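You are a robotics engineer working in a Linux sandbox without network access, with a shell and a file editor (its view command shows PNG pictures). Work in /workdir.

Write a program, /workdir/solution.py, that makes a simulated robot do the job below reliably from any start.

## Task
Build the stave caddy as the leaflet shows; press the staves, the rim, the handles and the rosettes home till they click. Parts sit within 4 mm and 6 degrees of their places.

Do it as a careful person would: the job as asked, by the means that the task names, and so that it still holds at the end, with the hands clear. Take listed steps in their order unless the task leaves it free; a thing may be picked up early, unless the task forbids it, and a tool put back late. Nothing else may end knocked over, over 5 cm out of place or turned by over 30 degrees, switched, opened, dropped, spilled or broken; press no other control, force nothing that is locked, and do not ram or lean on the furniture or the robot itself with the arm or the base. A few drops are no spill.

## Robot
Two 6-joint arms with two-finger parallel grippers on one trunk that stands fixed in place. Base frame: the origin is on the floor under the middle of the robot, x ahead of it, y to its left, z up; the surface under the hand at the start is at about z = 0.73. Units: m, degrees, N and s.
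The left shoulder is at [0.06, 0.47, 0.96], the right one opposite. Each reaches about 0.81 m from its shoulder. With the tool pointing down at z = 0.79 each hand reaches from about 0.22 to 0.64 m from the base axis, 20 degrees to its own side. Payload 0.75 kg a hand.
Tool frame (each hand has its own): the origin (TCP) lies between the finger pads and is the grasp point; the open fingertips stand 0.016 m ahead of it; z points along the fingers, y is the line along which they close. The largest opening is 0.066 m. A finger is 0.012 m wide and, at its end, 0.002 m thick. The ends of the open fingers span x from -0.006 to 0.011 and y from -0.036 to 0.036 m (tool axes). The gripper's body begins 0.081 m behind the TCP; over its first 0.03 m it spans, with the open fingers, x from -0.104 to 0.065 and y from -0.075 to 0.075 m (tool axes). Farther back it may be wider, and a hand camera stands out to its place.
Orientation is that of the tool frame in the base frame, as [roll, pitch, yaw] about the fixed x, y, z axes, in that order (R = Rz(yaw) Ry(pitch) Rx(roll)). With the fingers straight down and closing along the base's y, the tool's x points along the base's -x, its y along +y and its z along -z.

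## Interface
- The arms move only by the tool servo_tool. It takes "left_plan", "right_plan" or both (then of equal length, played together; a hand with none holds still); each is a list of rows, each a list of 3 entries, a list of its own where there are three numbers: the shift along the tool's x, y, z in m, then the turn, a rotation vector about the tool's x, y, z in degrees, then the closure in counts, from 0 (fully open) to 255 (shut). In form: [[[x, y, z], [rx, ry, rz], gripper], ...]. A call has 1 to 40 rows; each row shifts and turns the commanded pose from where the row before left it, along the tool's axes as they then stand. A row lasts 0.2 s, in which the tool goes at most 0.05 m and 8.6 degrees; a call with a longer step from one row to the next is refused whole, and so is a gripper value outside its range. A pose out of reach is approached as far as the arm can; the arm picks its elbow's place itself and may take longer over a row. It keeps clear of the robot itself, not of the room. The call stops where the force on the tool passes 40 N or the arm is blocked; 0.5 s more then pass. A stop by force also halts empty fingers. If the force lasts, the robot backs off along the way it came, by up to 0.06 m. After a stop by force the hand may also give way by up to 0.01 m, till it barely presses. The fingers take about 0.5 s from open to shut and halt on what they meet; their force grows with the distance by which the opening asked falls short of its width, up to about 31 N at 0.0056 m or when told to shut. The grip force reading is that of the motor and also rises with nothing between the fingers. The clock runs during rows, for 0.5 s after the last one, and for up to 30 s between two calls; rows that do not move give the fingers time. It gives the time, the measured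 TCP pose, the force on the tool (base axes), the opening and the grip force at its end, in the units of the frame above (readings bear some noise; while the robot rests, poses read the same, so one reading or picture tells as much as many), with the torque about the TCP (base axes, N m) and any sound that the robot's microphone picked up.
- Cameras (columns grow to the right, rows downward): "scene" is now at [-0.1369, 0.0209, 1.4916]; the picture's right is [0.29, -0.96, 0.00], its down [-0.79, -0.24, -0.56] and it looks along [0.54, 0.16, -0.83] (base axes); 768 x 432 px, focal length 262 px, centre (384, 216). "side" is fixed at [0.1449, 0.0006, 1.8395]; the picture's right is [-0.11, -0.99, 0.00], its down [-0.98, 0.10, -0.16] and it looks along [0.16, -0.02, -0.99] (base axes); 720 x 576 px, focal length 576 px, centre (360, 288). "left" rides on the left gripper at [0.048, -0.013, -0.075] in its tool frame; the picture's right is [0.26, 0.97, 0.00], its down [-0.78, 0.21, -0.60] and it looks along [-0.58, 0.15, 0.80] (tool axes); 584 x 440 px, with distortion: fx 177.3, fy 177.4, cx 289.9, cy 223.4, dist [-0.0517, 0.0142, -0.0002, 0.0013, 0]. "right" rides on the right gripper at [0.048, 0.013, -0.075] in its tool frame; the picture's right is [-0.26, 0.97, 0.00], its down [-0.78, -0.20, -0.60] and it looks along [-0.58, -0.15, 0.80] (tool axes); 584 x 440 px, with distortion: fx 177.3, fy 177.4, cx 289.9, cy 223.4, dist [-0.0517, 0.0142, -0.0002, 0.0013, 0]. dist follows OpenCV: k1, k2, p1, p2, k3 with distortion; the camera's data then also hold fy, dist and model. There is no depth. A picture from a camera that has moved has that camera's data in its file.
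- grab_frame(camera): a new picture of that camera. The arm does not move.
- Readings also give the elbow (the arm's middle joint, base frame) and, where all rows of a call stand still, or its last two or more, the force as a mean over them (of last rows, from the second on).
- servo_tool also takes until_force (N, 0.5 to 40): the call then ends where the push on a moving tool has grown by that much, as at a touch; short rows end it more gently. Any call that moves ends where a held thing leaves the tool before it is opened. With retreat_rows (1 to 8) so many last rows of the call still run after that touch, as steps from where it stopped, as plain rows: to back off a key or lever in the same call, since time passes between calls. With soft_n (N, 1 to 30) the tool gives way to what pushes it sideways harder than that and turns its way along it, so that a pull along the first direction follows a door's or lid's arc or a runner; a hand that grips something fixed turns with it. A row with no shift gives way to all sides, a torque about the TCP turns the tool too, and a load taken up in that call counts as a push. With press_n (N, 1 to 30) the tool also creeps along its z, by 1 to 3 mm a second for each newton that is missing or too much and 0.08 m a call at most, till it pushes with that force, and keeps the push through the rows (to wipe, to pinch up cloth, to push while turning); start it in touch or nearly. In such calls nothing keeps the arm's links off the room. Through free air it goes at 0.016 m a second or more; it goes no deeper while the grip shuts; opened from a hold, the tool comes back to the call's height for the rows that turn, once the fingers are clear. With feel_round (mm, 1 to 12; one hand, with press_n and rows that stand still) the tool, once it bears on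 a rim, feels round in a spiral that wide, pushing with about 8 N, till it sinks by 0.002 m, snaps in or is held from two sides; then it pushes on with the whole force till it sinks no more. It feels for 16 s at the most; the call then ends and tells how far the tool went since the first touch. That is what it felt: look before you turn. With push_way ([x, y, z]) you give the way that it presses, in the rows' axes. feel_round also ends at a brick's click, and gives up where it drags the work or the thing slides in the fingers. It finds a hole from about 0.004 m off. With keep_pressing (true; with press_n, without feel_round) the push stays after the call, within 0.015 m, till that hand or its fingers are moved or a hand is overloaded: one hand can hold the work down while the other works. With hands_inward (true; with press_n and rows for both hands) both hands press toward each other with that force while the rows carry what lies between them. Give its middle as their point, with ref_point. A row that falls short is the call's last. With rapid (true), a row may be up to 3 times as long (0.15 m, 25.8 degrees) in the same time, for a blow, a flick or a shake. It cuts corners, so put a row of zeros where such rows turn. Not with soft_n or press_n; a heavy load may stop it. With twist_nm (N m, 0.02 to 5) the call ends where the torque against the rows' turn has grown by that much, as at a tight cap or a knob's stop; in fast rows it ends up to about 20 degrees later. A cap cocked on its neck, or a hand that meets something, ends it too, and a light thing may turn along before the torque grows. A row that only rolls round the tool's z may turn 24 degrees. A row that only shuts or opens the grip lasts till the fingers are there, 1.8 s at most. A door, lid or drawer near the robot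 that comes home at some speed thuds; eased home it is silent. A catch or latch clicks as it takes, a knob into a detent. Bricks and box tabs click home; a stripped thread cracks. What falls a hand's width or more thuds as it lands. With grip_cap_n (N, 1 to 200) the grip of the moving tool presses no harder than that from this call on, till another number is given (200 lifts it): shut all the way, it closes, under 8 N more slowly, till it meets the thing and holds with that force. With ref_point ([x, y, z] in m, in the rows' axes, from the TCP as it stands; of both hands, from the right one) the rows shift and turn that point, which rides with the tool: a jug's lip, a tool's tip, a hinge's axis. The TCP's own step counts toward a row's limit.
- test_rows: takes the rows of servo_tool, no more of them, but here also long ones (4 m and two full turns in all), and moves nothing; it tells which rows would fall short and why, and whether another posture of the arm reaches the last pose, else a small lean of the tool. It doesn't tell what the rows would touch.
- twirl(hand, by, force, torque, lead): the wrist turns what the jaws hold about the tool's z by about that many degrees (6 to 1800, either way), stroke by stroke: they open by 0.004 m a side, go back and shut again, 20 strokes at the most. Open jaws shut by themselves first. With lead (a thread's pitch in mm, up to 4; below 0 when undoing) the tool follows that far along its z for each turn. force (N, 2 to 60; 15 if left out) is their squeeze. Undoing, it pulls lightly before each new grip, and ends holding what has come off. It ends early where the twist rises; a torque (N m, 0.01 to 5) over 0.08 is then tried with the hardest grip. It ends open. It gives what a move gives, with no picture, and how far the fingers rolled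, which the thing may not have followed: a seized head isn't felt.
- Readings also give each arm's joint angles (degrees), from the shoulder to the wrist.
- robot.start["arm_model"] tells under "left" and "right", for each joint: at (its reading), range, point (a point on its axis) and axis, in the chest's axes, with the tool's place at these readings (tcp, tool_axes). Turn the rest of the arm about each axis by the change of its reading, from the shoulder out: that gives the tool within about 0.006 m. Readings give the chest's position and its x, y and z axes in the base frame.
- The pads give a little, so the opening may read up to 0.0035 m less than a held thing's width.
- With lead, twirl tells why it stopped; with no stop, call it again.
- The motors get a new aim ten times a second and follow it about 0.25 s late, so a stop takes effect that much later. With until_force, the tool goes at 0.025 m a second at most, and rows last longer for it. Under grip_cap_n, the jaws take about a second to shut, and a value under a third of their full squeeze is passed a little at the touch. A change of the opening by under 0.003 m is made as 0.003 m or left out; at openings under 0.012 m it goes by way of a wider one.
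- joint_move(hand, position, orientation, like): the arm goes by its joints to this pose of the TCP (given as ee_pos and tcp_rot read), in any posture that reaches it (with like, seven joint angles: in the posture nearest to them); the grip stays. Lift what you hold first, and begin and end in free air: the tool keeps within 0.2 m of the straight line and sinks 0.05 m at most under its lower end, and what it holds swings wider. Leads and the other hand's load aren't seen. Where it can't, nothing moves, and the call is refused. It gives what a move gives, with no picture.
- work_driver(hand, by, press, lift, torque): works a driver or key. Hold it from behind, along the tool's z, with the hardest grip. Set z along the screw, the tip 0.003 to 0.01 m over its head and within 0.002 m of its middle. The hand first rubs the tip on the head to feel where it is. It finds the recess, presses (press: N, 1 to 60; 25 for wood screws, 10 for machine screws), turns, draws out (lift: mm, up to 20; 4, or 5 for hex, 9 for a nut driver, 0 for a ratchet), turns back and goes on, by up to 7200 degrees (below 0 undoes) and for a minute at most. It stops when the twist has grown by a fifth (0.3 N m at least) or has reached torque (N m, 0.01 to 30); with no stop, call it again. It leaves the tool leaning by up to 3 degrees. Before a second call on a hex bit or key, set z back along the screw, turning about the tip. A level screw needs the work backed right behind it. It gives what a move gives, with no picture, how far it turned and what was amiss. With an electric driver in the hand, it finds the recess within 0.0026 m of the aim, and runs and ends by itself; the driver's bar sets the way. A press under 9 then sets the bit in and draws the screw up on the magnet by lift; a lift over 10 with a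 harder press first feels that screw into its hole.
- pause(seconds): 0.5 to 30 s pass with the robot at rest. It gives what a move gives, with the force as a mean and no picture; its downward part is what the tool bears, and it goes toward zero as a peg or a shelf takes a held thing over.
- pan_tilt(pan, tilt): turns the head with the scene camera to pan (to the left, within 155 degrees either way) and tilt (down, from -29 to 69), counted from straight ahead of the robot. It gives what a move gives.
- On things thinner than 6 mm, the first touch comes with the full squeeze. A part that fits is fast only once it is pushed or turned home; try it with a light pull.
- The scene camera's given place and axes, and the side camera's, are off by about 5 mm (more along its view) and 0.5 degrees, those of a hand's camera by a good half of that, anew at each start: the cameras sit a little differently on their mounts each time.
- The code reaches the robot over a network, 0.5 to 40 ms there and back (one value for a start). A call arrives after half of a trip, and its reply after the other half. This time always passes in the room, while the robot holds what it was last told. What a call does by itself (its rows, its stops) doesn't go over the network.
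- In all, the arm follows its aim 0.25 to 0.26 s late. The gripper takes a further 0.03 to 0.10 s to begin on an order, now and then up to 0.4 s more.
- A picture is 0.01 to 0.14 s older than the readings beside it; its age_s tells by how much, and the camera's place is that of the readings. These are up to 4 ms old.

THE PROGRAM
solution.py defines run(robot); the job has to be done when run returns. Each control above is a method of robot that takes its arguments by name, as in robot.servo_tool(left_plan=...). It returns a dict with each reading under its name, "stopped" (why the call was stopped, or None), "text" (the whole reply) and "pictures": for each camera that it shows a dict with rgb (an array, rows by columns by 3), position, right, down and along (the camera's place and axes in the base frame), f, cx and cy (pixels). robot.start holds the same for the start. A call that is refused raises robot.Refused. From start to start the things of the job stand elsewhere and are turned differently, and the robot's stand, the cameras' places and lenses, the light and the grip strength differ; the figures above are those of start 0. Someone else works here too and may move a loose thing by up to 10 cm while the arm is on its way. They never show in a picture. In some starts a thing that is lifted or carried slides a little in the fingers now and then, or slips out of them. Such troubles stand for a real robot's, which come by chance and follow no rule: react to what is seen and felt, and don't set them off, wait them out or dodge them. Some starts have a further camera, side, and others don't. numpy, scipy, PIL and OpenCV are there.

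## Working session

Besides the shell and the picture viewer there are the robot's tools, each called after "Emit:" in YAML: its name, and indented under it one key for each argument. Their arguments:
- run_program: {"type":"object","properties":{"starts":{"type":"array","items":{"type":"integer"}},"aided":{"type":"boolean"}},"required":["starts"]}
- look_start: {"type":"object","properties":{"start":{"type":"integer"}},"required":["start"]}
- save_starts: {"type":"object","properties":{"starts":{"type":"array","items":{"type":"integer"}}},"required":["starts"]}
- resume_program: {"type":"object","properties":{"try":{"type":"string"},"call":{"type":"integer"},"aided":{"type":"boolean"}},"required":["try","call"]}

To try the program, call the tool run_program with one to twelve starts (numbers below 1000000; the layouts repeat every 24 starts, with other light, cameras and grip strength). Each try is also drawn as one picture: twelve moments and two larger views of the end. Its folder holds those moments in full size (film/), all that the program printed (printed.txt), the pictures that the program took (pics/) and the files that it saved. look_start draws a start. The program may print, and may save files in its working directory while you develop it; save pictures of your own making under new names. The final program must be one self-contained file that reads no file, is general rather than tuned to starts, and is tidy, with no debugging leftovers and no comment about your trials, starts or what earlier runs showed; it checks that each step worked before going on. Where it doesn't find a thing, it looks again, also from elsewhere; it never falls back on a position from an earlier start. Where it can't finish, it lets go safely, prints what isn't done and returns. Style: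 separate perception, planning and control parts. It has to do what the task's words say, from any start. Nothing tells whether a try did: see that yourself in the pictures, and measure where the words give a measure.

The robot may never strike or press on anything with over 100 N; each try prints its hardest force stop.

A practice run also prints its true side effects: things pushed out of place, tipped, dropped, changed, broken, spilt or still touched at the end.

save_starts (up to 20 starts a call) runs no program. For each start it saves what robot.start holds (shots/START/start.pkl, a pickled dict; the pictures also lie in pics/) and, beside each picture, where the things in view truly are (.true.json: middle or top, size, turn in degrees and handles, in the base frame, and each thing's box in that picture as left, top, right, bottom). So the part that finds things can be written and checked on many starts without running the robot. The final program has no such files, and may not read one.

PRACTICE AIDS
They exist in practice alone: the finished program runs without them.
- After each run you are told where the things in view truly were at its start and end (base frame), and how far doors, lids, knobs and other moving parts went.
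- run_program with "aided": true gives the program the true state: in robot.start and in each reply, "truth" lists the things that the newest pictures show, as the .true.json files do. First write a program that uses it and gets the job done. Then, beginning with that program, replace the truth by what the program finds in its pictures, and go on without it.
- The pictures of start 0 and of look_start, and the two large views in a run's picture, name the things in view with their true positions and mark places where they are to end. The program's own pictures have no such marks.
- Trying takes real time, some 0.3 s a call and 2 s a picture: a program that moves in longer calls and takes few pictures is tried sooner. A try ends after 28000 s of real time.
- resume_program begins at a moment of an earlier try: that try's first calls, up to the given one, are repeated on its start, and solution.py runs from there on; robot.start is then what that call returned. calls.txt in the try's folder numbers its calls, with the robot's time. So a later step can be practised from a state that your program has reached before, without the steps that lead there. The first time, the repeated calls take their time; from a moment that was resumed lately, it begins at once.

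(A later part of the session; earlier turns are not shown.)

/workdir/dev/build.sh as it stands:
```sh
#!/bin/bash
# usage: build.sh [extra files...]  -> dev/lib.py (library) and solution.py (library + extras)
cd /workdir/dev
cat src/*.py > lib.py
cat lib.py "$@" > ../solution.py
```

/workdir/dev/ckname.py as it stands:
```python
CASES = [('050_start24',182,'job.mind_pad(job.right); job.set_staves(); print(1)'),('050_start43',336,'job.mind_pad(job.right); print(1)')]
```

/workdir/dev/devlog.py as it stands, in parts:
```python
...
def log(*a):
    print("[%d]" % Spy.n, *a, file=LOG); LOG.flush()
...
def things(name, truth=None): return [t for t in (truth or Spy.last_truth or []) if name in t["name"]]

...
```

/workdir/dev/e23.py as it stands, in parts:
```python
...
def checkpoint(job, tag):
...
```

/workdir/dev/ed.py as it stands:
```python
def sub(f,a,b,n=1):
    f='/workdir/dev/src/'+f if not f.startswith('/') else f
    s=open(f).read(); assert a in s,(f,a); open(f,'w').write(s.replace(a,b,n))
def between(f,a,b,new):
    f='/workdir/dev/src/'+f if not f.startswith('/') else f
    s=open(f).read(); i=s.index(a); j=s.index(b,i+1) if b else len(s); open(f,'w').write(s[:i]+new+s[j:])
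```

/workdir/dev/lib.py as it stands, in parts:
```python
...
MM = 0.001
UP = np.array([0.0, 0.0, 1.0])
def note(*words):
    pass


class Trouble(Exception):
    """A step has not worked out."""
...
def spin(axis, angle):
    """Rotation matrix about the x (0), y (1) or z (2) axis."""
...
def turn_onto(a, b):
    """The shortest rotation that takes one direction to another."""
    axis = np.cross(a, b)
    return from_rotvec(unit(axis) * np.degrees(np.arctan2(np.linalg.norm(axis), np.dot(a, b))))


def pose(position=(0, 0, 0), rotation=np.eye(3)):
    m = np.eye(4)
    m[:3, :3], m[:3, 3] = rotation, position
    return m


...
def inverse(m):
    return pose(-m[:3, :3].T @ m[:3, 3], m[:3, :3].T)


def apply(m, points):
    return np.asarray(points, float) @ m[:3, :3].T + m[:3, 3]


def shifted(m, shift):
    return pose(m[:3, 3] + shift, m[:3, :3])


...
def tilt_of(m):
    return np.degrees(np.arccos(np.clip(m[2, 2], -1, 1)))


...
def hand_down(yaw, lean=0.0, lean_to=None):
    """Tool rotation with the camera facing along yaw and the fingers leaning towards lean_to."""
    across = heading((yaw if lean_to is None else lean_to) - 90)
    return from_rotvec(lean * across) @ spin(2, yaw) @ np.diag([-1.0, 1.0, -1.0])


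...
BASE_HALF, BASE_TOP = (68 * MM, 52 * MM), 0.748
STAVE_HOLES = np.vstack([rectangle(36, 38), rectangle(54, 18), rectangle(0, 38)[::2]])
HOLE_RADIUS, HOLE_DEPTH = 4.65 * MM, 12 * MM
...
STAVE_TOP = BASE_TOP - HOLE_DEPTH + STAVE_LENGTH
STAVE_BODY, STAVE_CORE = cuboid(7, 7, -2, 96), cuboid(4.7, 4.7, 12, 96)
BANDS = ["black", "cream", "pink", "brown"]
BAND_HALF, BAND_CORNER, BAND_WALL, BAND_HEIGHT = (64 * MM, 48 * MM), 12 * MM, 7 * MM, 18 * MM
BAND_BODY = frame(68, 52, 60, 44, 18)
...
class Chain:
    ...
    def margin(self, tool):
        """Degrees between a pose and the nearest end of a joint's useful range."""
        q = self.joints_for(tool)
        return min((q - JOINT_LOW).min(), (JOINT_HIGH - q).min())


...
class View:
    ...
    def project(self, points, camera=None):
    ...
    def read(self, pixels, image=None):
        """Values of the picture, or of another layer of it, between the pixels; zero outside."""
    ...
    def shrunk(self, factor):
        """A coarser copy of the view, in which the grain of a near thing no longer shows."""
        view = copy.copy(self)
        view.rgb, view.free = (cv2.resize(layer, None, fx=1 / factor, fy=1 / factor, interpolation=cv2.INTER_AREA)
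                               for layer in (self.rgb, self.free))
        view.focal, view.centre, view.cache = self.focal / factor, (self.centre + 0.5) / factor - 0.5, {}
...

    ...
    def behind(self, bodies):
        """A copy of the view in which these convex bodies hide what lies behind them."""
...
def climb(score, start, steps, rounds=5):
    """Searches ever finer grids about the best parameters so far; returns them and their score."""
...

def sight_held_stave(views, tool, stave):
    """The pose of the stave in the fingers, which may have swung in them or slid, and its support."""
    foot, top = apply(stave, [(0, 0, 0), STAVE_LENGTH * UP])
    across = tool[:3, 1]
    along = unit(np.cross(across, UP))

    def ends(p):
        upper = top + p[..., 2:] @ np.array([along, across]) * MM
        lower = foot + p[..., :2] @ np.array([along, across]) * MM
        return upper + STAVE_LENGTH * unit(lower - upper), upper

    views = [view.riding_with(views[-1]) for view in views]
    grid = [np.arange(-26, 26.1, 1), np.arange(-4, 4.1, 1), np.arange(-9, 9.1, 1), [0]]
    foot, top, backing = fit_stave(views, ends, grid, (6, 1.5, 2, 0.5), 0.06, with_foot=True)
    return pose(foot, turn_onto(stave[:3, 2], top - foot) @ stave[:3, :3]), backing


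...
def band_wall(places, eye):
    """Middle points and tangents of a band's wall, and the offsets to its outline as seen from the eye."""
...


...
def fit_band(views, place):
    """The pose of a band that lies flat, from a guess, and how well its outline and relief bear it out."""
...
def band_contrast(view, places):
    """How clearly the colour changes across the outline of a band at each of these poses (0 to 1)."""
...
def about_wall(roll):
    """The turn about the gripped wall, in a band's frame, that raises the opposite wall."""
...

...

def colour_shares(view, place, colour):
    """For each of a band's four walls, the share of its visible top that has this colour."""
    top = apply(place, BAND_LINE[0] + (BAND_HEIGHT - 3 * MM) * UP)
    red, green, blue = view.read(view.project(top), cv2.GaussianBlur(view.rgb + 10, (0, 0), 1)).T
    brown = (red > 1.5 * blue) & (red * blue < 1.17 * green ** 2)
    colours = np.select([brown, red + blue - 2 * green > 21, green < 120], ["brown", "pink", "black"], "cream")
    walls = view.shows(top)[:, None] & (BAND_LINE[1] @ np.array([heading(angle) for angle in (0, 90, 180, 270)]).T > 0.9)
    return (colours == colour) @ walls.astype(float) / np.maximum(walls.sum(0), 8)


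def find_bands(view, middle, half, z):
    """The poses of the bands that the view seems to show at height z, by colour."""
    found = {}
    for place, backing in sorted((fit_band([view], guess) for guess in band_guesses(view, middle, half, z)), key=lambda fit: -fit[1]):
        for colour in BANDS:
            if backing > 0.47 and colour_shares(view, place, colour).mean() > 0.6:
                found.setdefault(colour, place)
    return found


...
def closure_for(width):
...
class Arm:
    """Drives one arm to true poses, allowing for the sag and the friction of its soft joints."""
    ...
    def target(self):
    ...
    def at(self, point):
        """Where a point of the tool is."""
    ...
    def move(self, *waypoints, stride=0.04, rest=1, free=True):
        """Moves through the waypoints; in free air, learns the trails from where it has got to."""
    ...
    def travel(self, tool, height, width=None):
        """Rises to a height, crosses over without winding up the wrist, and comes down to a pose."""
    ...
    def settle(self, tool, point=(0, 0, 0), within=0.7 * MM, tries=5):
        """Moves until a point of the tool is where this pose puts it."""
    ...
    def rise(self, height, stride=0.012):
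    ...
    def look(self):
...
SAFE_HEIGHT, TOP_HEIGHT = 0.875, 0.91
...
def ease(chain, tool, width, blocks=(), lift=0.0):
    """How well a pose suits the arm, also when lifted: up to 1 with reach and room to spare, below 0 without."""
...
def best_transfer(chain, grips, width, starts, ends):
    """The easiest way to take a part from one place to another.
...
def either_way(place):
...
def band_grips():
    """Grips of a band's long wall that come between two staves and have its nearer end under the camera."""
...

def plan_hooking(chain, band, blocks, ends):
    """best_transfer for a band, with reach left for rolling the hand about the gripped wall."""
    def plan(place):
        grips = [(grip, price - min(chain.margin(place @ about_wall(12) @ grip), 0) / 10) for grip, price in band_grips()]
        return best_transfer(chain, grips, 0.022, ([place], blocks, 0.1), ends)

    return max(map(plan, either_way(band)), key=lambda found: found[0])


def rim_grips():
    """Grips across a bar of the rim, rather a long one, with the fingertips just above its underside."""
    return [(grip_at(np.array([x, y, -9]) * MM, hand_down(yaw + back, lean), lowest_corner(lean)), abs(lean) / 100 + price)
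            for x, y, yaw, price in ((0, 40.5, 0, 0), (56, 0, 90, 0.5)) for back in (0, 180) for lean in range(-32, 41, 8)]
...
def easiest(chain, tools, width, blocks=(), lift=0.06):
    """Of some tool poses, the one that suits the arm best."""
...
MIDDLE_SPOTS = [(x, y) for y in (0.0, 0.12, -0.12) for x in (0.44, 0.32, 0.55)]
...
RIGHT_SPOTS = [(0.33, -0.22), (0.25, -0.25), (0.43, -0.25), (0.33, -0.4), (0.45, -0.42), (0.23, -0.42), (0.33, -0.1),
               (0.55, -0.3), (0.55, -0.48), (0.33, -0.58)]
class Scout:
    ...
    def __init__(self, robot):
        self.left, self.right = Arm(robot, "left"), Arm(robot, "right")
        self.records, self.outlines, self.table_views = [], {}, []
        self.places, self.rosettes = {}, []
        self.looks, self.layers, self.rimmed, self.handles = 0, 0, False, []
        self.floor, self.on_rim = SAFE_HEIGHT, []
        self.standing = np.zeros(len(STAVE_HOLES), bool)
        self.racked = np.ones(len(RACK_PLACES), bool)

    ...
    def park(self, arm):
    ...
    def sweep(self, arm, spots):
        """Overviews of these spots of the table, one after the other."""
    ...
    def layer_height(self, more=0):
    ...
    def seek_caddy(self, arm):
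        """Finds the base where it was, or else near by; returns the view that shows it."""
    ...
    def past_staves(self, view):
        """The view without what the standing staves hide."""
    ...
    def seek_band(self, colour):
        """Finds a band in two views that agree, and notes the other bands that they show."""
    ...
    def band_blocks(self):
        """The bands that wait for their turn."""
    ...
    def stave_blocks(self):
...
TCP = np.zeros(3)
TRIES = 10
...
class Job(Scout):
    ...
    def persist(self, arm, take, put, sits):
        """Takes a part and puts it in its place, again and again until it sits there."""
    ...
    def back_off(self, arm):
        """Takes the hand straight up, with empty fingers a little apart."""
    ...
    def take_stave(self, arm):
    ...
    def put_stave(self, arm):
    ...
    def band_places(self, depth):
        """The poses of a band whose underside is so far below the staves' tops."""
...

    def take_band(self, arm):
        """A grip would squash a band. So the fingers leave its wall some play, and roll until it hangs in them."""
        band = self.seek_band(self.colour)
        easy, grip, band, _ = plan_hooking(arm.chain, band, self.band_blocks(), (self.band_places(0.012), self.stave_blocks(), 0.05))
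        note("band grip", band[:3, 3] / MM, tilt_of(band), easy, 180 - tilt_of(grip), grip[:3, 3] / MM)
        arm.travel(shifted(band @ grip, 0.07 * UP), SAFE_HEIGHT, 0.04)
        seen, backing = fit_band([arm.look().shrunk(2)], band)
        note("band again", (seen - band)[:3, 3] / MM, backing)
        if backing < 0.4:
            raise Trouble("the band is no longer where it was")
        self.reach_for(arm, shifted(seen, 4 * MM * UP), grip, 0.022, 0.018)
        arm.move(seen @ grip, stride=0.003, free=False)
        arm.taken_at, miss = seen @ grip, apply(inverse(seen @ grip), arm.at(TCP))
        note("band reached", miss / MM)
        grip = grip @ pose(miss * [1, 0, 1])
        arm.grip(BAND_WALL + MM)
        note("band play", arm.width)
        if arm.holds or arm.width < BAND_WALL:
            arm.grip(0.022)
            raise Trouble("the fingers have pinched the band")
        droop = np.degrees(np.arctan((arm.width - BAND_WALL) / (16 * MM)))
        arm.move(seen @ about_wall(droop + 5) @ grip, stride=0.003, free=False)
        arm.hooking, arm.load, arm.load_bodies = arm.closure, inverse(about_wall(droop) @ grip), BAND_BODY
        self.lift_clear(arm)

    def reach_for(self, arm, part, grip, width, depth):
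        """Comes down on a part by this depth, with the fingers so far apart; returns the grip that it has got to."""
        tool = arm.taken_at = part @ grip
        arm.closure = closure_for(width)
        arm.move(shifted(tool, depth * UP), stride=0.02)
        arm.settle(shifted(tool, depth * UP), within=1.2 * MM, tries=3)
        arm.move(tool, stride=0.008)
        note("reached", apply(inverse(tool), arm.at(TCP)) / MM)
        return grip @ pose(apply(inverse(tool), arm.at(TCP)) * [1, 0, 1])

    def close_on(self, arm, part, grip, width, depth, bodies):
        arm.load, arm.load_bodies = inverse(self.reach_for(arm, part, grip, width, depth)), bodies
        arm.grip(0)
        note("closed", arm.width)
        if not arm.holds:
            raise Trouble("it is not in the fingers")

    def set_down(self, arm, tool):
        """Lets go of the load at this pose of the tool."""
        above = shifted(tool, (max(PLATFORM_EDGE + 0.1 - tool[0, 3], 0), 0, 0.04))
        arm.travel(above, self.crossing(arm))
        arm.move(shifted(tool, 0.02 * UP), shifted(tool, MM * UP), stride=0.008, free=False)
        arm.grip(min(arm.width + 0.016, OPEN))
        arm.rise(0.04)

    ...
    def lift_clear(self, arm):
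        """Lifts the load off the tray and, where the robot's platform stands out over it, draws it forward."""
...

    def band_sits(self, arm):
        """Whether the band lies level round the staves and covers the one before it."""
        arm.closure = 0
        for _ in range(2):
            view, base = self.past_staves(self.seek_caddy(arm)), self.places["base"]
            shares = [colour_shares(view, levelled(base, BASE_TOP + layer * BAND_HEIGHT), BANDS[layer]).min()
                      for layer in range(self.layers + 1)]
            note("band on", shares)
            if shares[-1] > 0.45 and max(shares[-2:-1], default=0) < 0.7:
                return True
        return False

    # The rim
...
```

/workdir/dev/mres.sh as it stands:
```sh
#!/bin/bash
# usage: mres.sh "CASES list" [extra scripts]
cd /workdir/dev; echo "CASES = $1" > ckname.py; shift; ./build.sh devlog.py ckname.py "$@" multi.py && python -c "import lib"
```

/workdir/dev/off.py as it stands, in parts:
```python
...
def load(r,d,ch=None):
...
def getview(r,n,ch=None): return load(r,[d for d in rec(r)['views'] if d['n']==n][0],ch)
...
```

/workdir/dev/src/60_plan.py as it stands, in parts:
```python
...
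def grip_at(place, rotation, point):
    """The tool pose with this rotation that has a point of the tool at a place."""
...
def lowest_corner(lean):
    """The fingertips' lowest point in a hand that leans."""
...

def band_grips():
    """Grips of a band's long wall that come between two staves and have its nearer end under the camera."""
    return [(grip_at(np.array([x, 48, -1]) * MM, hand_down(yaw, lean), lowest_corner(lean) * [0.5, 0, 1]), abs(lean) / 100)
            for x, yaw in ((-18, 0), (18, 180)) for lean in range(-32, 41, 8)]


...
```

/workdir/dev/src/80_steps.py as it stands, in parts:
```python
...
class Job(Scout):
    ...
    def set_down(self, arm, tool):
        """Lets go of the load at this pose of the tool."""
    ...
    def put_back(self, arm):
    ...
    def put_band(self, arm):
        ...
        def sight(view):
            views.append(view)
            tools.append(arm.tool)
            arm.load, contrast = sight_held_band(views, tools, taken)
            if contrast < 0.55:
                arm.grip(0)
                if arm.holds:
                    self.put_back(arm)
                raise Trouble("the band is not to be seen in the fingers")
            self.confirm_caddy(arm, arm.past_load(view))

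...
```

```bash
cd /workdir/dev; cat > /tmp/e.py <<'E'
from ed import *
B='44_bands.py'
between(B,'def colour_shares','def find_bands','''def band_tint(view, places, colour):
    """The share of the visible top of a band, at each of these poses, that has this colour."""
    if colour not in view.cache:
        red, green, blue = np.moveaxis(cv2.GaussianBlur(view.rgb + 10, (0, 0), 1), -1, 0)
        brown = (red > 1.5 * blue) & (red * blue < 1.17 * green ** 2)
        colours = np.select([brown, red + blue - 2 * green > 21, green < 120], ["brown", "pink", "black"], "cream")
        view.cache[colour] = np.float32(colours == colour)
    pixels = view.project(band_wall(places, view.eye)[0] + 5.5 * MM * places[..., None, :3, 2])
    shown = view.read(pixels, view.free) > 0.99
    return (view.read(pixels, view.cache[colour]) * shown).sum(-1) / np.maximum(shown.sum(-1), 0.35 * shown.shape[-1])


def sight_placed_band(views, base, layer):
    """The pose of a band that has been let go over the staves, on its layer or caught by their tops; None if it is not there."""
    def poses(trials):
        middles = np.array([pose(trial[:3] * MM, spin(1, trial[4]) @ spin(0, trial[3])) for trial in trials])
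        return base @ middles @ pose(-BAND_HEIGHT / 2 * UP)

    def score(trials):
        return np.concatenate([np.mean([band_contrast(view, places) * band_tint(view, places, BANDS[layer]) for view in views], 0)
                               for places in np.array_split(poses(trials), len(trials) // 1000 + 1)])

    middle = (layer + 0.5) * BAND_HEIGHT / MM
    seated = np.array(list(itertools.product(range(-2, 3), range(-2, 3), middle + np.array([-2, 0, 2]), [0], [0])))
    caught = np.array(list(itertools.product(range(-9, 10, 3), range(-12, 13, 3), (88, 92, 96), range(-40, 41, 8), range(-21, 22, 7))), float)
    caught[:, 2] -= np.abs(np.sin(np.radians(caught[:, 3:]))) @ BAND_HALF[::-1] / MM
    caught = caught[caught[:, 2] > middle + 4]
    scores = score(seated)
    best, likeness = max((seated[scores.argmax()], scores.max() + 0.03),
                         climb(score, caught[score(caught).argmax()], (1.5, 1.5, 2, 3, 3), 4), key=lambda fit: fit[1])
    note("band on", best, likeness, scores.max())
    return poses([best])[0] if likeness > 0.41 else None


''')
sub(B,"colour_shares(view, place, colour).mean() > 0.6","band_tint(view, place, colour) > 0.6")
sub('60_plan.py','''def plan_hooking(chain, band, blocks, ends):
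    """best_transfer for a band, with reach left for rolling the hand about the gripped wall."""
    def plan(place):
        grips = [(grip, price - min(chain.margin(place @ about_wall(12) @ grip), 0) / 10) for grip, price in band_grips()]
        return best_transfer(chain, grips, 0.022, ([place], blocks, 0.1), ends)

    return max(map(plan, either_way(band)), key=lambda found: found[0])
''','''def plan_hooking(chain, band, blocks, ends):
    """best_transfer for a band, with reach left for rolling the hand about the gripped wall.

    A tilted band is taken by its higher long wall, and rather towards its lower end.
    """
    def plan(place):
        grips = [(grip, price - min(chain.margin(place @ about_wall(12) @ grip), 0) / 10 + 80 * place[2, 0] * grip[0, 3])
                 for grip, price in band_grips()]
        return best_transfer(chain, grips, 0.022, ([place], blocks, 0.1), ends)

    return max((plan(place) for place in either_way(band) if place[2, 1] > -0.15), key=lambda found: found[0])
''')
S='80_steps.py'
between(S,'    def take_band(self, arm):','    def set_down','''    def take_band(self, arm):
        ends = self.band_places(0.012), self.stave_blocks(), 0.05
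        if self.caught is not None:
            return self.free_band(arm, *plan_hooking(arm.chain, self.caught, self.stave_blocks(), ends)[1:3])
        easy, grip, band, _ = plan_hooking(arm.chain, self.seek_band(self.colour), self.band_blocks(), ends)
        note("band grip", band[:3, 3] / MM, tilt_of(band), easy, 180 - tilt_of(grip), grip[:3, 3] / MM)
        arm.travel(shifted(band @ grip, 0.07 * UP), SAFE_HEIGHT, 0.04)
        seen, backing = fit_band([arm.look().shrunk(2)], band)
        note("band again", (seen - band)[:3, 3] / MM, backing)
        if backing < 0.4:
            raise Trouble("the band is no longer where it was")
        self.hook(arm, seen, grip)
        self.lift_clear(arm)

    def free_band(self, arm, grip, band):
        """Takes up a band that has caught on the staves' tops, levelling it on the way."""
        note("free", band[2, :2], grip[:3, 3] / MM, 180 - tilt_of(grip), ease(arm.chain, band @ grip, 0.022, self.stave_blocks()))
        arm.travel(shifted(band @ grip, 0.04 * band[:3, 2]), SAFE_HEIGHT, 0.022)
        self.hook(arm, band, grip)
        level = pose(arm.target[:3, 3] + 0.01 * UP, turn_onto(band[:3, 2], UP) @ arm.target[:3, :3])
        arm.move(level, stride=0.001, free=False)
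        arm.rise(0.03, stride=0.006)
        arm.taken_at = easiest(arm.chain, [place @ grip for place in either_way(self.places[self.colour])], 0.022)

    def hook(self, arm, band, grip):
        """A grip would squash a band. So the fingers leave its wall some play, and roll until it hangs in them."""
        self.reach_for(arm, shifted(band, 4 * MM * band[:3, 2]), grip, 0.022, 0.018 * band[:3, 2])
        arm.move(band @ grip, stride=0.003, free=False)
        arm.taken_at, miss = band @ grip, apply(inverse(band @ grip), arm.at(TCP))
        note("band reached", miss / MM)
        grip = grip @ pose(miss * [1, 0, 1])
        arm.grip(BAND_WALL + MM)
        note("band play", arm.width)
        if arm.holds or arm.width < BAND_WALL:
            arm.grip(0.022)
            raise Trouble("the fingers have pinched the band")
        droop = np.degrees(np.arctan((arm.width - BAND_WALL) / (16 * MM)))
        arm.move(band @ about_wall(droop + 5) @ grip, stride=0.003, free=False)
        arm.hooking, arm.load, arm.load_bodies = arm.closure, inverse(about_wall(droop) @ grip), BAND_BODY

    def reach_for(self, arm, part, grip, width, offset):
        """Comes to a part from this offset, with the fingers so far apart; returns the grip that it has got to."""
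        tool = arm.taken_at = part @ grip
        arm.closure = closure_for(width)
        arm.move(shifted(tool, offset), stride=0.02)
        arm.settle(shifted(tool, offset), within=1.2 * MM, tries=3)
        arm.move(tool, stride=0.008)
        note("reached", apply(inverse(tool), arm.at(TCP)) / MM)
        return grip @ pose(apply(inverse(tool), arm.at(TCP)) * [1, 0, 1])

    def close_on(self, arm, part, grip, width, depth, bodies):
        arm.load, arm.load_bodies = inverse(self.reach_for(arm, part, grip, width, depth * UP)), bodies
        arm.grip(0)
        note("closed", arm.width)
        if not arm.holds:
            raise Trouble("it is not in the fingers")

''')
between(S,'    def band_sits',None,'''    def band_sits(self, arm):
        """Whether the band lies level round the staves; one that has caught on them is noted."""
        arm.closure, views = 0, []
        for _ in range(2):
            views.append(self.past_staves(self.seek_caddy(arm)))
            band = sight_placed_band(views, self.places["base"], self.layers)
            sits = band is not None and tilt_of(band) < 4 and band[2, 3] < self.layer_height(0.5)
            self.caught = None if sits else band
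            if sits:
                return True
        return False
''')
sub('70_job.py','self.floor, self.on_rim = SAFE_HEIGHT, []','self.floor, self.on_rim, self.caught = SAFE_HEIGHT, [], None')
E
./py /tmp/e.py && ./build.sh && grep -n colour_shares src/* ; cat > /tmp/bs3.py <<'E'
from off import *
import lib
D=pickle.load(open('/tmp/bs.pkl','rb'))
def job(x):
    d,n,layers,base,backing,kind,top,b=x
    v=getview(d,n)
    v=v.behind([apply(base, STAVE_CORE + hole - HOLE_DEPTH * UP) for hole in STAVE_HOLES])
    out=[]; lib.note=lambda *w: out.append(w)
    band=sight_placed_band([v],base,layers)
    r='absent' if band is None else 'good' if tilt_of(band)<4 and band[2,3]<BASE_TOP+(layers+.5)*BAND_HEIGHT else 'hung'
    return kind,r,os.path.basename(d),n,layers,round(backing,2),out[0][1:]
from multiprocessing import Pool
with Pool(2) as p: Rs=p.map(job,D)
for r in Rs:
    if r[0]!=r[1]: print(r)
for k in ('good','hung','absent'): print(k,np.sort([r[6][1] for r in Rs if r[0]==k])[[0,1,2,-3,-2,-1]])
E
./py /tmp/bs3.py; ls ../runs/043_start{2,4,7,12}/ck_* ../runs/045_start21/ck_* | tr '\n' ' ' | sed 's/..\/runs\///g'
```

```text
('hung', 'good', '040_start19', 548, 2, np.float64(0.89), (array([-1., -1., 43.,  0.,  0.]), np.float64(0.4287225732177845), np.float64(0.3987225732177845)))
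('hung', 'good', '050_start24', 454, 0, np.float64(0.87), (array([ 1.,  0., 11.,  0.,  0.]), np.float64(0.5749341766593993), np.float64(0.5449341766593992)))
('good', 'hung', '050_start32', 512, 3, np.float64(0.38), (array([ 1.78,  0.31, 72.55, 14.47, -3.43]), np.float64(0.6271155101555617), np.float64(0.5250342135955945)))
good [0.53 0.53 0.54 0.78 0.78 0.8 ]
hung [0.43 0.5  0.51 0.73 0.73 0.73]
absent [0.08 0.09 0.1  0.33 0.33 0.39]
043_start12/ck_148.pkl 043_start12/ck_175.pkl 043_start12/ck_213.pkl 043_start12/ck_237.pkl 043_start12/ck_259.pkl 043_start12/ck_281.pkl 043_start12/ck_305.pkl 043_start12/ck_327.pkl 043_start12/ck_349.pkl 043_start12/ck_385.pkl 043_start12/ck_405.pkl 043_start12/ck_445.pkl 043_start12/ck_462.pkl 043_start12/ck_476.pkl 043_start12/ck_504.pkl 043_start12/ck_530.pkl 043_start12/ck_560.pkl 043_start2/ck_121.pkl 043_start2/ck_145.pkl 043_start2/ck_185.pkl 043_start2/ck_209.pkl 043_start2/ck_234.pkl 043_start2/ck_258.pkl 043_start2/ck_282.pkl 043_start2/ck_306.pkl 043_start2/ck_329.pkl 043_start2/ck_354.pkl 043_start2/ck_396.pkl 043_start2/ck_422.pkl 043_start2/ck_70.pkl 043_start4/ck_120.pkl 043_start4/ck_144.pkl 043_start4/ck_186.pkl 043_start4/ck_209.pkl 043_start4/ck_233.pkl 043_start4/ck_255.pkl 043_start4/ck_281.pkl 043_start4/ck_325.pkl 043_start4/ck_409.pkl 043_start4/ck_427.pkl 043_start4/ck_454.pkl 043_start4/ck_483.pkl 043_start4/ck_72.pkl 043_start4/ck_98.pkl 043_start7/ck_115.pkl 043_start7/ck_140.pkl 043_start7/ck_167.pkl 043_start7/ck_202.pkl 043_start7/ck_227.pkl 043_start7/ck_251.pkl 043_start7/ck_292.pkl 043_start7/ck_316.pkl 043_start7/ck_361.pkl 043_start7/ck_385.pkl 043_start7/ck_413.pkl 043_start7/ck_444.pkl 043_start7/ck_65.pkl 043_start7/ck_92.pkl 045_start21/ck_444.pkl 045_start21/ck_471.pkl 045_start21/ck_505.pkl 
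```

```bash
cd /workdir/dev; sed -i 's/if likeness > 0.41 else/if likeness > 0.45 else/' src/44_bands.py; cat > x5.py <<'E'

def truth_on(job):
    job.left.look()
    log("TRUTH", [(t["centre"], t["yaw"], t["tilt"]) for t in things("band") + things("base")])
_hook = Job.hook
def hook(self, arm, band, grip):
    truth_on(self); _hook(self, arm, band, grip); truth_on(self)
Job.hook = hook
_free = Job.free_band
def free_band(self, arm, grip, band):
    _free(self, arm, grip, band); truth_on(self)
Job.free_band = free_band
def unhang(job):
    global TRIES; TRIES = 3
    arm = job.left
    log("sits", job.band_sits(arm))
    job.persist(arm, job.take_band, job.put_band, job.band_sits)
    truth_on(job)
E
./mres.sh "[(r,n,'unhang(job)') for r,n in (('050_start37',499),('046_start25',539),('046_start46',494),('043_start7',444),('045_start21',505))]" x5.py
```

```text
(no output)
```

Emit:
resume_program:
  try: "050_start37"
  call: 499
  aided: true

```text
start 37: the program ran to its end; ended at 953 s after 50 calls; force stops 0; side effects: none; picture: runs/055_start37/film.png
truly, at the start (base frame, m): drilled caddy base middle [0.539, -0.002, 0.739], turned 130.0 degrees; lining pad middle [0.366, -0.417, 0.745], turned -88.0 degrees; plaited band middle [0.55, 0.214, 0.747], turned -91.0 degrees; plaited band middle [0.384, 0.373, 0.747], turned 84.0 degrees; plaited band middle [0.553, 0.374, 0.747], turned -91.0 degrees; plaited band middle [0.414, 0.23, 0.747], turned 4.0 degrees; wooden stave middle [0.554, -0.226, 0.786], turned -88.0 degrees; wooden stave middle [0.556, -0.276, 0.786], turned -88.0 degrees; wooden stave middle [0.558, -0.326, 0.786], turned -88.0 degrees; wooden stave middle [0.56, -0.376, 0.786], turned -88.0 degrees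; wooden stave middle [0.561, -0.426, 0.786], turned -88.0 degrees; wooden stave middle [0.599, -0.224, 0.786], turned -88.0 degrees; wooden stave middle [0.601, -0.274, 0.786], turned -88.0 degrees; wooden stave middle [0.603, -0.324, 0.786], turned -88.0 degrees; wooden stave middle [0.604, -0.374, 0.786], turned -88.0 degrees; wooden stave middle [0.606, -0.424, 0.786], turned -88.0 degrees
truly, at the end (base frame, m): drilled caddy base middle [0.327, -0.05, 0.739], turned 165.0 degrees; lining pad middle [0.327, -0.047, 0.755], turned 165.0 degrees; plaited band middle [0.328, -0.049, 0.757], turned -15.0 degrees; plaited band middle [0.329, -0.05, 0.775], turned -15.0 degrees; plaited band middle [0.551, 0.374, 0.747], turned -91.0 degrees; plaited band middle [0.413, 0.23, 0.747], turned 4.0 degrees; wooden stave middle [0.372, -0.023, 0.784], turned -49.0 degrees; wooden stave middle [0.384, -0.047, 0.784], turned -22.0 degrees; wooden stave middle [0.337, -0.013, 0.784], turned -52.0 degrees; wooden stave middle [0.303, -0.004, 0.784], turned -49.0 degrees; wooden stave middle [0.375, -0.082, 0.784], turned -55.0 degrees; wooden stave middle [0.28, -0.019, 0.784], turned -42.0 degrees; wooden stave middle [0.352, -0.096, 0.784], turned -57.0 degrees; wooden stave middle [0.271, -0.053, 0.784], turned -42.0 degrees; wooden stave middle [0.318, -0.087, 0.784], turned -47.0 degrees; wooden stave middle [0.283, -0.077, 0.784], turned -27.0 degrees
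```

Emit:
resume_program:
  try: "046_start25"
  call: 539
  aided: true

```text
start 25: the program ran to its end; ended at 1045 s after 64 calls; force stops 1, the hardest at 45 N; side effects: none; picture: runs/056_start25/film.png
truly, at the start (base frame, m): drilled caddy base middle [0.292, 0.07, 0.739], turned -88.0 degrees; lining pad middle [0.211, -0.334, 0.745], turned -157.0 degrees; plaited band middle [0.438, 0.236, 0.747], turned 107.0 degrees; plaited band middle [0.24, 0.413, 0.747], turned 176.0 degrees; plaited band middle [0.42, 0.445, 0.747], turned -90.0 degrees; plaited band middle [0.28, 0.247, 0.747], turned -117.0 degrees; wooden stave middle [0.425, -0.125, 0.786], turned -90.0 degrees; wooden stave middle [0.425, -0.175, 0.786], turned -90.0 degrees; wooden stave middle [0.425, -0.225, 0.786], turned -90.0 degrees; wooden stave middle [0.425, -0.275, 0.786], turned -90.0 degrees; wooden stave middle [0.425, -0.325, 0.786], turned -90.0 degrees; wooden stave middle [0.47, -0.125, 0.786], turned -90.0 degrees; wooden stave middle [0.47, -0.175, 0.786], turned -90.0 degrees; wooden stave middle [0.47, -0.225, 0.786], turned -90.0 degrees; wooden stave middle [0.47, -0.275, 0.786], turned -90.0 degrees; wooden stave middle [0.47, -0.325, 0.786], turned -90.0 degrees
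truly, at the end (base frame, m): drilled caddy base middle [0.318, 0.001, 0.739], turned -10.0 degrees; lining pad middle [0.318, 0.001, 0.755], turned 170.0 degrees; plaited band middle [0.318, 0.001, 0.757], turned 170.0 degrees; plaited band middle [0.319, 0.0, 0.775], turned -10.0 degrees; plaited band middle [0.42, 0.445, 0.747], turned -90.0 degrees; plaited band middle [0.28, 0.247, 0.747], turned -116.0 degrees; wooden stave middle [0.36, 0.032, 0.784], turned -71.0 degrees; wooden stave middle [0.324, 0.038, 0.784], turned -67.0 degrees; wooden stave middle [0.374, 0.009, 0.784], turned -53.0 degrees; wooden stave middle [0.289, 0.044, 0.784], turned -40.0 degrees; wooden stave middle [0.268, 0.028, 0.784], turned -37.0 degrees; wooden stave middle [0.368, -0.026, 0.784], turned -91.0 degrees; wooden stave middle [0.347, -0.043, 0.784], turned -78.0 degrees; wooden stave middle [0.262, -0.008, 0.784], turned -59.0 degrees; wooden stave middle [0.311, -0.037, 0.784], turned -43.0 degrees; wooden stave middle [0.276, -0.03, 0.784], turned -30.0 degrees
```

Emit:
resume_program:
  try: "046_start46"
  call: 494
  aided: true

```text
start 46: the program ran to its end; ended at 955 s after 36 calls; force stops 0; side effects: none; picture: runs/057_start46/film.png
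truly, at the start (base frame, m): drilled caddy base middle [0.416, -0.033, 0.739], turned 59.0 degrees; lining pad middle [0.351, -0.434, 0.745], turned -87.0 degrees; plaited band middle [0.505, 0.14, 0.747], turned -85.0 degrees; plaited band middle [0.352, 0.34, 0.747], turned -88.0 degrees; plaited band middle [0.512, 0.345, 0.747], turned -88.0 degrees; plaited band middle [0.342, 0.145, 0.747], turned 20.0 degrees; wooden stave middle [0.525, -0.225, 0.786], turned -90.0 degrees; wooden stave middle [0.525, -0.275, 0.786], turned -90.0 degrees; wooden stave middle [0.525, -0.325, 0.786], turned -90.0 degrees; wooden stave middle [0.525, -0.375, 0.786], turned -90.0 degrees; wooden stave middle [0.525, -0.425, 0.786], turned -90.0 degrees; wooden stave middle [0.57, -0.225, 0.786], turned -90.0 degrees; wooden stave middle [0.57, -0.275, 0.786], turned -90.0 degrees; wooden stave middle [0.57, -0.325, 0.786], turned -90.0 degrees; wooden stave middle [0.57, -0.375, 0.786], turned -90.0 degrees; wooden stave middle [0.57, -0.425, 0.786], turned -90.0 degrees
truly, at the end (base frame, m): drilled caddy base middle [0.301, -0.024, 0.739], turned -6.0 degrees; lining pad middle [0.301, -0.023, 0.755], turned 174.0 degrees; plaited band middle [0.301, -0.026, 0.757], turned 174.0 degrees; plaited band middle [0.352, 0.34, 0.747], turned -88.0 degrees; plaited band middle [0.512, 0.345, 0.747], turned -88.0 degrees; plaited band middle [0.342, 0.145, 0.747], turned 20.0 degrees; wooden stave middle [0.34, 0.01, 0.784], turned -47.0 degrees; wooden stave middle [0.356, -0.012, 0.784], turned -24.0 degrees; wooden stave middle [0.304, 0.014, 0.784], turned -39.0 degrees; wooden stave middle [0.269, 0.017, 0.784], turned -36.0 degrees; wooden stave middle [0.353, -0.047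, 0.784], turned -51.0 degrees; wooden stave middle [0.249, -0.001, 0.784], turned -32.0 degrees; wooden stave middle [0.333, -0.065, 0.784], turned -45.0 degrees; wooden stave middle [0.245, -0.037, 0.784], turned -32.0 degrees; wooden stave middle [0.297, -0.062, 0.784], turned -45.0 degrees; wooden stave middle [0.261, -0.058, 0.784], turned -32.0 degrees
```

```bash
cd /workdir/runs; for r in 055* 056* 057*; do echo == $r; grep -v "\] caddy\|stage" $r/log.txt | sed 's/(\[0\.[0-9]*, 0\.[0-9]*, 0.747\], [-0-9.]*, 0),\? \?//g' | cut -c1-190; done
```

```text
== 055_start37
[505] case 0.3146264369941626 /workdir/runs/050_start37/ck_499.pkl unhang(job)
[499] RESYNC left [-0.39  0.16 -3.17  0.53  1.89 -0.36 -0.19  2.22 -1.32  0.53  2.35 -0.2 ]
[503] band on [  0.73 -11.71  55.48  35.4    2.1 ] 0.662 0.492
[503] RESYNC left [-0.3   0.16 -0.5   0.35  0.45 -0.35 -0.19  0.55 -0.5   0.33  0.45 -0.2 ]
[507] band on [  0.51 -12.22  56.84  37.44   1.93] 0.669 0.463
[507] sits False
[507] free [-0.03  0.61] [16.31 48.   15.78] 16.0 0.683
[509] TRUTH [([0.346, -0.063, 0.757], -15.0, 0), ([0.348, -0.05, 0.806], 165.0, 38), ([0.345, -0.062, 0.739], 165.0, 0)]
[514] reached [-0.62 -0.06  0.81]
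[515] band reached [0.46 3.01 2.37]
[516] band play 0.009
[518] TRUTH [([0.346, -0.063, 0.757], -15.0, 0), ([0.349, -0.046, 0.812], 165.0, 27), ([0.345, -0.062, 0.739], 165.0, 0)]
[521] TRUTH [([0.327, -0.044, 0.757], -12.0, 0), ([0.315, 0.029, 0.876], 165.0, 9), ([0.327, -0.044, 0.739], 169.0, 0)]
[524] held band [-2.5  -1.12  1.62 -2.91] 0.715
[530] TROUBLE the base is no longer where it was
[534] held band [0.1  0.   0.42 0.  ] 0.676
[536] held band [0.1  0.   0.42 0.  ] 0.682
[541] checkpoint low
[542] checkpoint low
[543] checkpoint low
[544] checkpoint low
[548] band on [-2. -1. 27.  0.  0.] 0.664 0.634
[549] TRUTH [([0.328, -0.049, 0.757], -15.0, 0), ([0.329, -0.05, 0.775], -15.0, 0), ([0.327, -0.05, 0.739], 165.0, 0)]
== 056_start25
[505] case 0.09999999999998899 /workdir/runs/046_start25/ck_539.pkl unhang(job)
[539] RESYNC left [-0.03  0.09  0.1   0.05 -0.27 -0.49  0.21  1.48 -0.09 -0.01 -0.09 -0.27]
[543] band on [ -1.5   -0.77  65.29 -20.47  15.47] 0.518 0.307
[543] RESYNC left [-0.03  0.09  0.1   0.05 -0.27 -0.35  0.21  0.55 -0.09 -0.01 -0.09 -0.27]
[547] band on [ 1.5   0.31 73.5   0.4  14.  ] 0.527 0.297
[547] sits False
[547] free [-0.24  0.01] [16.31 48.   15.78] 16.0 0.141
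[549] TRUTH [([0.316, 0.002, 0.757], 169.0, 0), ([0.318, 0.003, 0.821], 169.0, 14), ([0.316, 0.003, 0.739], -11.0, 0)]
[554] reached [  9.38   2.42 -19.87]
[555] band reached [ 10.73   2.71 -23.64]
[556] band play 0.008
[558] TRUTH [([0.316, 0.003, 0.757], 169.0, 0), ([0.318, 0.002, 0.821], 169.0, 15), ([0.316, 0.003, 0.739], -11.0, 0)]
[561] TRUTH [([0.316, 0.003, 0.757], 169.0, 0), ([0.318, 0.002, 0.821], 169.0, 15), ([0.316, 0.003, 0.739], -11.0, 0)]
[561] RESYNC left [-0.03  0.09  0.1   0.09 -0.2  -0.34  0.3   0.55  0.5   0.15  0.01 -0.14]
[565] held band [-2.74  0.48 -0.92  6.95] 0.499
[566] TROUBLE the band is not to be seen in the fingers
[571] band on [  0.    -1.95  67.12 -13.1   15.03] 0.565 0.373
[573] band on [-0.31 -3.   67.84 -9.03 12.47] 0.524 0.359
[573] free [0.22 0.15] [-16.31  48.    15.78] 16.0 0.287
[575] TRUTH [([0.316, 0.003, 0.757], 169.0, 0), ([0.318, 0.002, 0.821], 169.0, 15), ([0.316, 0.003, 0.739], -11.0, 0)]
[579] reached [-0.88  0.65  0.4 ]
[580] band reached [-1.4   0.08  1.77]
[581] band play 0.007
[583] TRUTH [([0.317, -0.001, 0.757], 169.0, 0), ([0.319, 0.0, 0.821], 169.0, 16), ([0.317, -0.001, 0.739], -11.0, 0)]
[586] TRUTH [([0.317, -0.001, 0.757], 169.0, 0), ([0.318, 0.0, 0.858], 168.0, 7), ([0.317, -0.001, 0.739], -11.0, 0)]
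[588] held band [-0.   -1.29  0.48 -0.92] 0.59
[590] held band [ 0.05 -1.29  0.88 -0.92] 0.559
[595] checkpoint low
[596] checkpoint low
[597] checkpoint low
[598] checkpoint low
[602] band on [ 1.  0. 27.  0.  0.] 0.574 0.544
[603] TRUTH [([0.318, 0.001, 0.757], 170.0, 0), ([0.319, 0.0, 0.775], -10.0, 0), ([0.318, 0.001, 0.739], -10.0, 0)]
== 057_start46
[505] case 0.4741657386773419 /workdir/runs/046_start46/ck_494.pkl unhang(job)
[494] RESYNC left [ 0.04 -0.29  0.95 -0.06 -0.86  0.21  0.14 -0.63  0.99 -0.07 -0.3   0.21]
[498] band on [ 2.55  0.   73.92  1.07 16.1 ] 0.704 0.047
[498] RESYNC left [ 0.04 -0.29  0.5  -0.06 -0.45  0.21  0.14 -0.55  0.5  -0.07 -0.3   0.21]
[502] band on [ 3.    0.   73.8   1.03 15.93] 0.685 0.049
[502] sits False
[502] free [-0.27  0.02] [13.99 48.   15.39] 24.0 0.372
[504] TRUTH [([0.302, -0.026, 0.821], 172.0, 16), ([0.3, -0.026, 0.739], -7.0, 0)]
[506] reached [-1.24 -0.79  1.22]
[507] band reached [-0.73  1.03 -0.01]
[508] band play 0.009
[510] TRUTH [([0.306, -0.022, 0.831], 172.0, 19), ([0.301, -0.024, 0.739], -6.0, 0)]
[513] TRUTH [([0.305, -0.021, 0.866], 172.0, 10), ([0.301, -0.024, 0.739], -6.0, 0)]
[515] held band [ 2.95 -5.42  0.   -2.23] 0.689
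[517] held band [ 3.1  -5.9  -0.29 -1.87] 0.681
[522] checkpoint low
[523] checkpoint low
[524] checkpoint low
[525] checkpoint low
[529] band on [ 1. -1.  9.  0.  0.] 0.663 0.633
[530] TRUTH [([0.301, -0.026, 0.757], 174.0, 0), ([0.301, -0.024, 0.739], -6.0, 0)]
```

```bash
cd /workdir/dev; cat ../runs/04[3-9]*/log.txt ../runs/05*/log.txt | grep "\] reached" | sed 's/.*reached \[//; s/\]//' | awk '{d=sqrt($1*$1+$2*$2+$3*$3); print d, $0}' | sort -rn | awk 'NR<=14 || NR%100==0' ; cat > /tmp/e.py <<'E'
from ed import *
S='80_steps.py'
sub(S,'''        """Takes up a band that has caught on the staves' tops, levelling it on the way."""''','''        """Lifts off a band that has caught on the staves' tops."""''')
between(S,"        level = pose(arm.target[:3, 3] + 0.01","        arm.taken_at = easiest",'''        arm.rise(STAVE_TOP + 0.02 - apply(band, np.vstack(BAND_BODY))[:, 2].min(), stride=0.006)
''')
sub(S,'''        note("reached", apply(inverse(tool), arm.at(TCP)) / MM)
        return grip @ pose(apply(inverse(tool), arm.at(TCP)) * [1, 0, 1])
''','''        miss = apply(inverse(tool), arm.at(TCP))
        note("reached", miss / MM)
        if np.linalg.norm(miss) > 7 * MM:
            raise Trouble("the fingers have met something")
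        return grip @ pose(miss * [1, 0, 1])
''')
sub(S,'''            if contrast < 0.55:
                arm.grip(0)
                if arm.holds:
                    self.put_back(arm)
''','''            if contrast < 0.52:
                self.set_down(arm, shifted(arm.taken_at, 0.022 * UP))
''')
sub('60_plan.py','''    return [(grip_at(np.array([x, 48, -1]) * MM, hand_down(yaw, lean), lowest_corner(lean) * [0.5, 0, 1]), abs(lean) / 100)
            for x, yaw in ((-18, 0), (18, 180)) for lean in range(-32, 41, 8)]''','''    return [(grip_at(np.array([x + shift, 48, -1]) * MM, hand_down(yaw, lean), lowest_corner(lean) * [0.5, 0, 1]), abs(lean) / 100)
            for x, yaw in ((-18, 0), (18, 180)) for shift in shifts for lean in range(-32, 41, 8)]''')
sub('60_plan.py','def band_grips():','def band_grips(shifts):')
sub('60_plan.py','for grip, price in band_grips()]','for grip, price in band_grips((0, -4, 4) if tilt_of(band) > 4 else [0])]')
E
./py /tmp/e.py && ./build.sh
```

```text
22.1056   9.38   2.42 -19.87
11.565  -0.53   5.01 -10.41
5.99557  2.08 -0.19  5.62
5.95742  3.28 -3.79 -3.22
5.88575  0.24  0.1  -5.88
4.96482  3.58 -0.69  3.37
4.83738  3.13 -2.48 -2.73
4.44564 3.1  0.41 3.16
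4.12205 -3.45  0.58 -2.18
3.97277  3.13 -2.06  1.32
3.85487 -0.84  2.62 -2.7 
3.74973  0.84  0.18 -3.65
3.51754  1.91 -0.97  2.79
3.44237 -2.57 -0.67 -2.19
1.66114 -1.15 -0.4  -1.13
1.20657  0.5  -0.87  0.67
0.853053 -0.08  0.83  0.18
```

```bash
cd /workdir/runs; grep -H "left the tool\|thud" */log.txt | grep ">>" | cut -c1-130; ls -d 0[2-5]* | wc -l; grep -n -B6 -A22 "left the tool" 043_start0/log.txt | cut -c1-170 | head -60
```

```text
013_start0/log.txt:[88]    >> stopped in row 3 (right hand): the held thing left the tool; the commanded pose is now the measured 
015_start0/log.txt:[76]    >> stopped in row 1 (right hand): the held thing left the tool; the commanded pose is now the measured 
018_start0/log.txt:[101]    >> stopped in row 20 (right hand): the held thing left the tool; the commanded pose is now the measure
020_start0/log.txt:[249]    >> stopped in row 6 (right hand): the held thing left the tool; the commanded pose is now the measured
020_start0/log.txt:[265]    >> heard: thud
020_start23/log.txt:[116]    >> heard: thud
026_start9/log.txt:[493]    >> stopped in row 4 (left hand): the held thing left the tool; the commanded pose is now the measured 
027_start9/log.txt:[494]    >> stopped in row 2 (left hand): the held thing left the tool; the commanded pose is now the measured 
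030_start9/log.txt:[507]    >> stopped in row 5 (left hand): the held thing left the tool; the commanded pose is now the measured 
030_start9/log.txt:[572]    >> stopped in row 4 (left hand): the held thing left the tool; the commanded pose is now the measured 
031_start23/log.txt:[584]    >> stopped in row 6 (left hand): the held thing left the tool; the commanded pose is now the measured
032_start23/log.txt:[685]    >> stopped in row 4 (right hand): the held thing left the tool; the commanded pose is now the measure
035_start11/log.txt:[591]    >> stopped in row 17 (left hand): the held thing left the tool; the commanded pose is now the measure
040_start13/log.txt:[482]    >> stopped in row 7 (left hand): the held thing left the tool; the commanded pose is now the measured
043_start0/log.txt:[94]    >> stopped in row 8 (right hand): the held thing left the tool; the commanded pose is now the measured 
043_start16/log.txt:[600]    >> heard: thud | stopped in row 8 (left hand): the held thing left the tool; the commanded pose is no
043_start16/log.txt:[648]    >> stopped in row 7 (right hand): the held thing left the tool; the commanded pose is now the measure
043_start22/log.txt:[479]    >> heard: thud | stopped in row 8 (left hand): the held thing left the tool; the commanded pose is no
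043_start3/log.txt:[374]    >> stopped in row 6 (left hand): the held thing left the tool; the commanded pose is now the measured 
046_start46/log.txt:[86]    >> heard: thud | stopped in row 6 (right hand): the held thing left the tool; the commanded pose is no
050_start35/log.txt:[479]    >> stopped in row 5 (left hand): the held thing left the tool; the commanded pose is now the measured
81
15-[84] pad on base 0.973 0.084
16-[84] checkpoint pad
17-[84] stave 0 hole 0 1.0 15.0
18-[86] racked [0.9  0.06 0.  ] 0.503 0.556
19-[90] closed 0.007 [-0.49  0.08 -0.34]
20-[93] caddy [-0.13  0.18  0.  ] 0.001 [1.] [1.   1.   1.   1.   1.   1.   1.   1.   0.91 1.  ]
21:[94]    >> stopped in row 8 (right hand): the held thing left the tool; the commanded pose is now the measured one
22:[94] TROUBLE the right arm was stopped: stopped in row 8 (right hand): the held thing left the tool; the commanded pose is now the measured one
23-[97] checkpoint trouble
24-[99] caddy [-0.06  0.04  0.  ] 0.054 [1.] [1. 1. 1. 1. 1. 1. 1. 1. 1. 1.]
25-[99] stave 1 hole 0 1.0 15.0
26-[101] racked [0.08 0.18 0.  ] 0.617 0.864
27-[107] closed 0.007 [-2.15  1.66 -1.56]
28-[110] caddy [ 0.07 -0.18  0.  ] 0.03 [1.] [0.61 1.   1.   1.   1.   1.   1.   1.   1.   1.  ]
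29-[112] held [-0.32 -0.14  0.07] 1.043 0.907
30-[112] caddy [0.   0.06 0.  ] -0.092 [1.] [0.15 1.   1.   1.   1.   1.   1.   1.   1.   1.  ]
31-[121]    >> heard: snap
32-[121] press 3 [ 6.  -3.3 -6.4 -9.6  2.2] [ 13.    1.8   1.8 -14.1  12.7] 1
33-[122] try 0 0 [0.34 0.13 4.84] [ 0.84  0.4  -1.76] [  1.8    2.11 -14.13] [0.9 0.9 0.2]
34-[124] checkpoint stave
35-[124] stave 2 hole 8 1.0 15.0
36-[127] racked [0.02 0.15 0.  ] 0.667 0.773
37-[133] closed 0.007 [-0.79  2.37 -2.36]
38-[136] caddy [0.09 0.14 0.  ] 0.028 [1.] [0.93 1.   1.   1.   1.   1.   1.   1.   1.   1.  ]
39-[138] held [-1.42 -0.66  0.38] 0.588 0.914
40-[138] caddy [0.01 0.19 0.  ] -0.07 [1.] [0.45 1.   1.   1.   1.   1.   1.   1.   1.   1.  ]
41-[147]    >> heard: snap
42-[147] press 2 [  6.   -2.7  -6.5 -13.    1.7] [  9.5   0.8  -0.3 -15.   10.5] 1
43-[148] try 0 0 [1.33 0.17 5.9 ] [ 1.16 -1.06 -3.44] [  1.38  -1.29 -15.1 ] [-0.3 -0.4 -0.3]
44-[150] checkpoint stave
```

```bash
cd /workdir/dev; cat > x6.py <<'E'

DROP = [None]
_rows_to = Arm.rows_to
def rows_to(self, aim, eased):
    rows = _rows_to(self, aim, eased)
    if DROP[0] is not None and self.closure == 255:
        for row in rows:
            DROP[0] -= 1
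            if DROP[0] < 0: row[2] = 190
        if DROP[0] < 0:
            log("DROPPING at", self.command[:3, 3]); DROP[0] = None; self.closure = 190
    return rows
Arm.rows_to = rows_to
def lying(): return [(t["centre"], t["yaw"], t["tilt"]) for t in things("stave") if t["centre"][2] < 0.78 or t["tilt"] > 5]
def next_hole(job):
    holes = apply(job.places["base"], STAVE_HOLES)
    job.hole = np.where(job.standing, 0, np.linalg.norm(holes - job.right.chain.shoulder, axis=1)).argmax()
def drop_one(job, row):
    arm = job.right; next_hole(job); job.misses, job.earlier_clicks = 0, job.clicks
    job.take_stave(arm); DROP[0] = row
    try:
        _sight = globals()["sight_held_stave"]
        job.put_stave(arm)
    except Trouble as t: log("T", t)
    DROP[0] = None
    job.back_off(arm)
def drops(job, seed):
    rng = np.random.default_rng(seed); arm = job.right
    _push = Job.push_home
    for k in range(10):
        if not job.racked.any(): break
        if k in (1, 4, 5, 7):
            next_hole(job); job.persist(arm, job.take_stave, job.put_stave, job.stave_sits); continue
        Job.push_home = lambda *a: (_ for _ in ()).throw(Trouble("no push"))
        drop_one(job, int(rng.integers(2, 30)))
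        Job.push_home = _push
        arm.closure = 0
        for view, spot in job.sweep(arm, [(0.33, -0.02), (0.42, -0.2)]): log("view", lying())
        checkpoint(job, "dropped")
    for view, spot in job.sweep(arm, RIGHT_SPOTS[:5] + MIDDLE_SPOTS[:6]): log("view", lying())
    job.park(arm)
    for view, spot in job.sweep(job.left, MIDDLE_SPOTS[:4]): log("view", lying())
E
for r in 050_start27 050_start32 050_start40 050_start44; do grep -H "checkpoint pad" ../runs/$r/log.txt; done
```

```text
../runs/050_start27/log.txt:[103] checkpoint pad
../runs/050_start32/log.txt:[99] checkpoint pad
../runs/050_start40/log.txt:[174] checkpoint pad
../runs/050_start44/log.txt:[118] checkpoint pad
```

```bash
cd /workdir/dev; ./mres.sh "[(r,n,'drops(job,%d)'%n) for r,n in (('050_start27',103),('050_start32',99),('050_start40',174),('050_start44',118))]" x6.py
```

```text
(no output)
```

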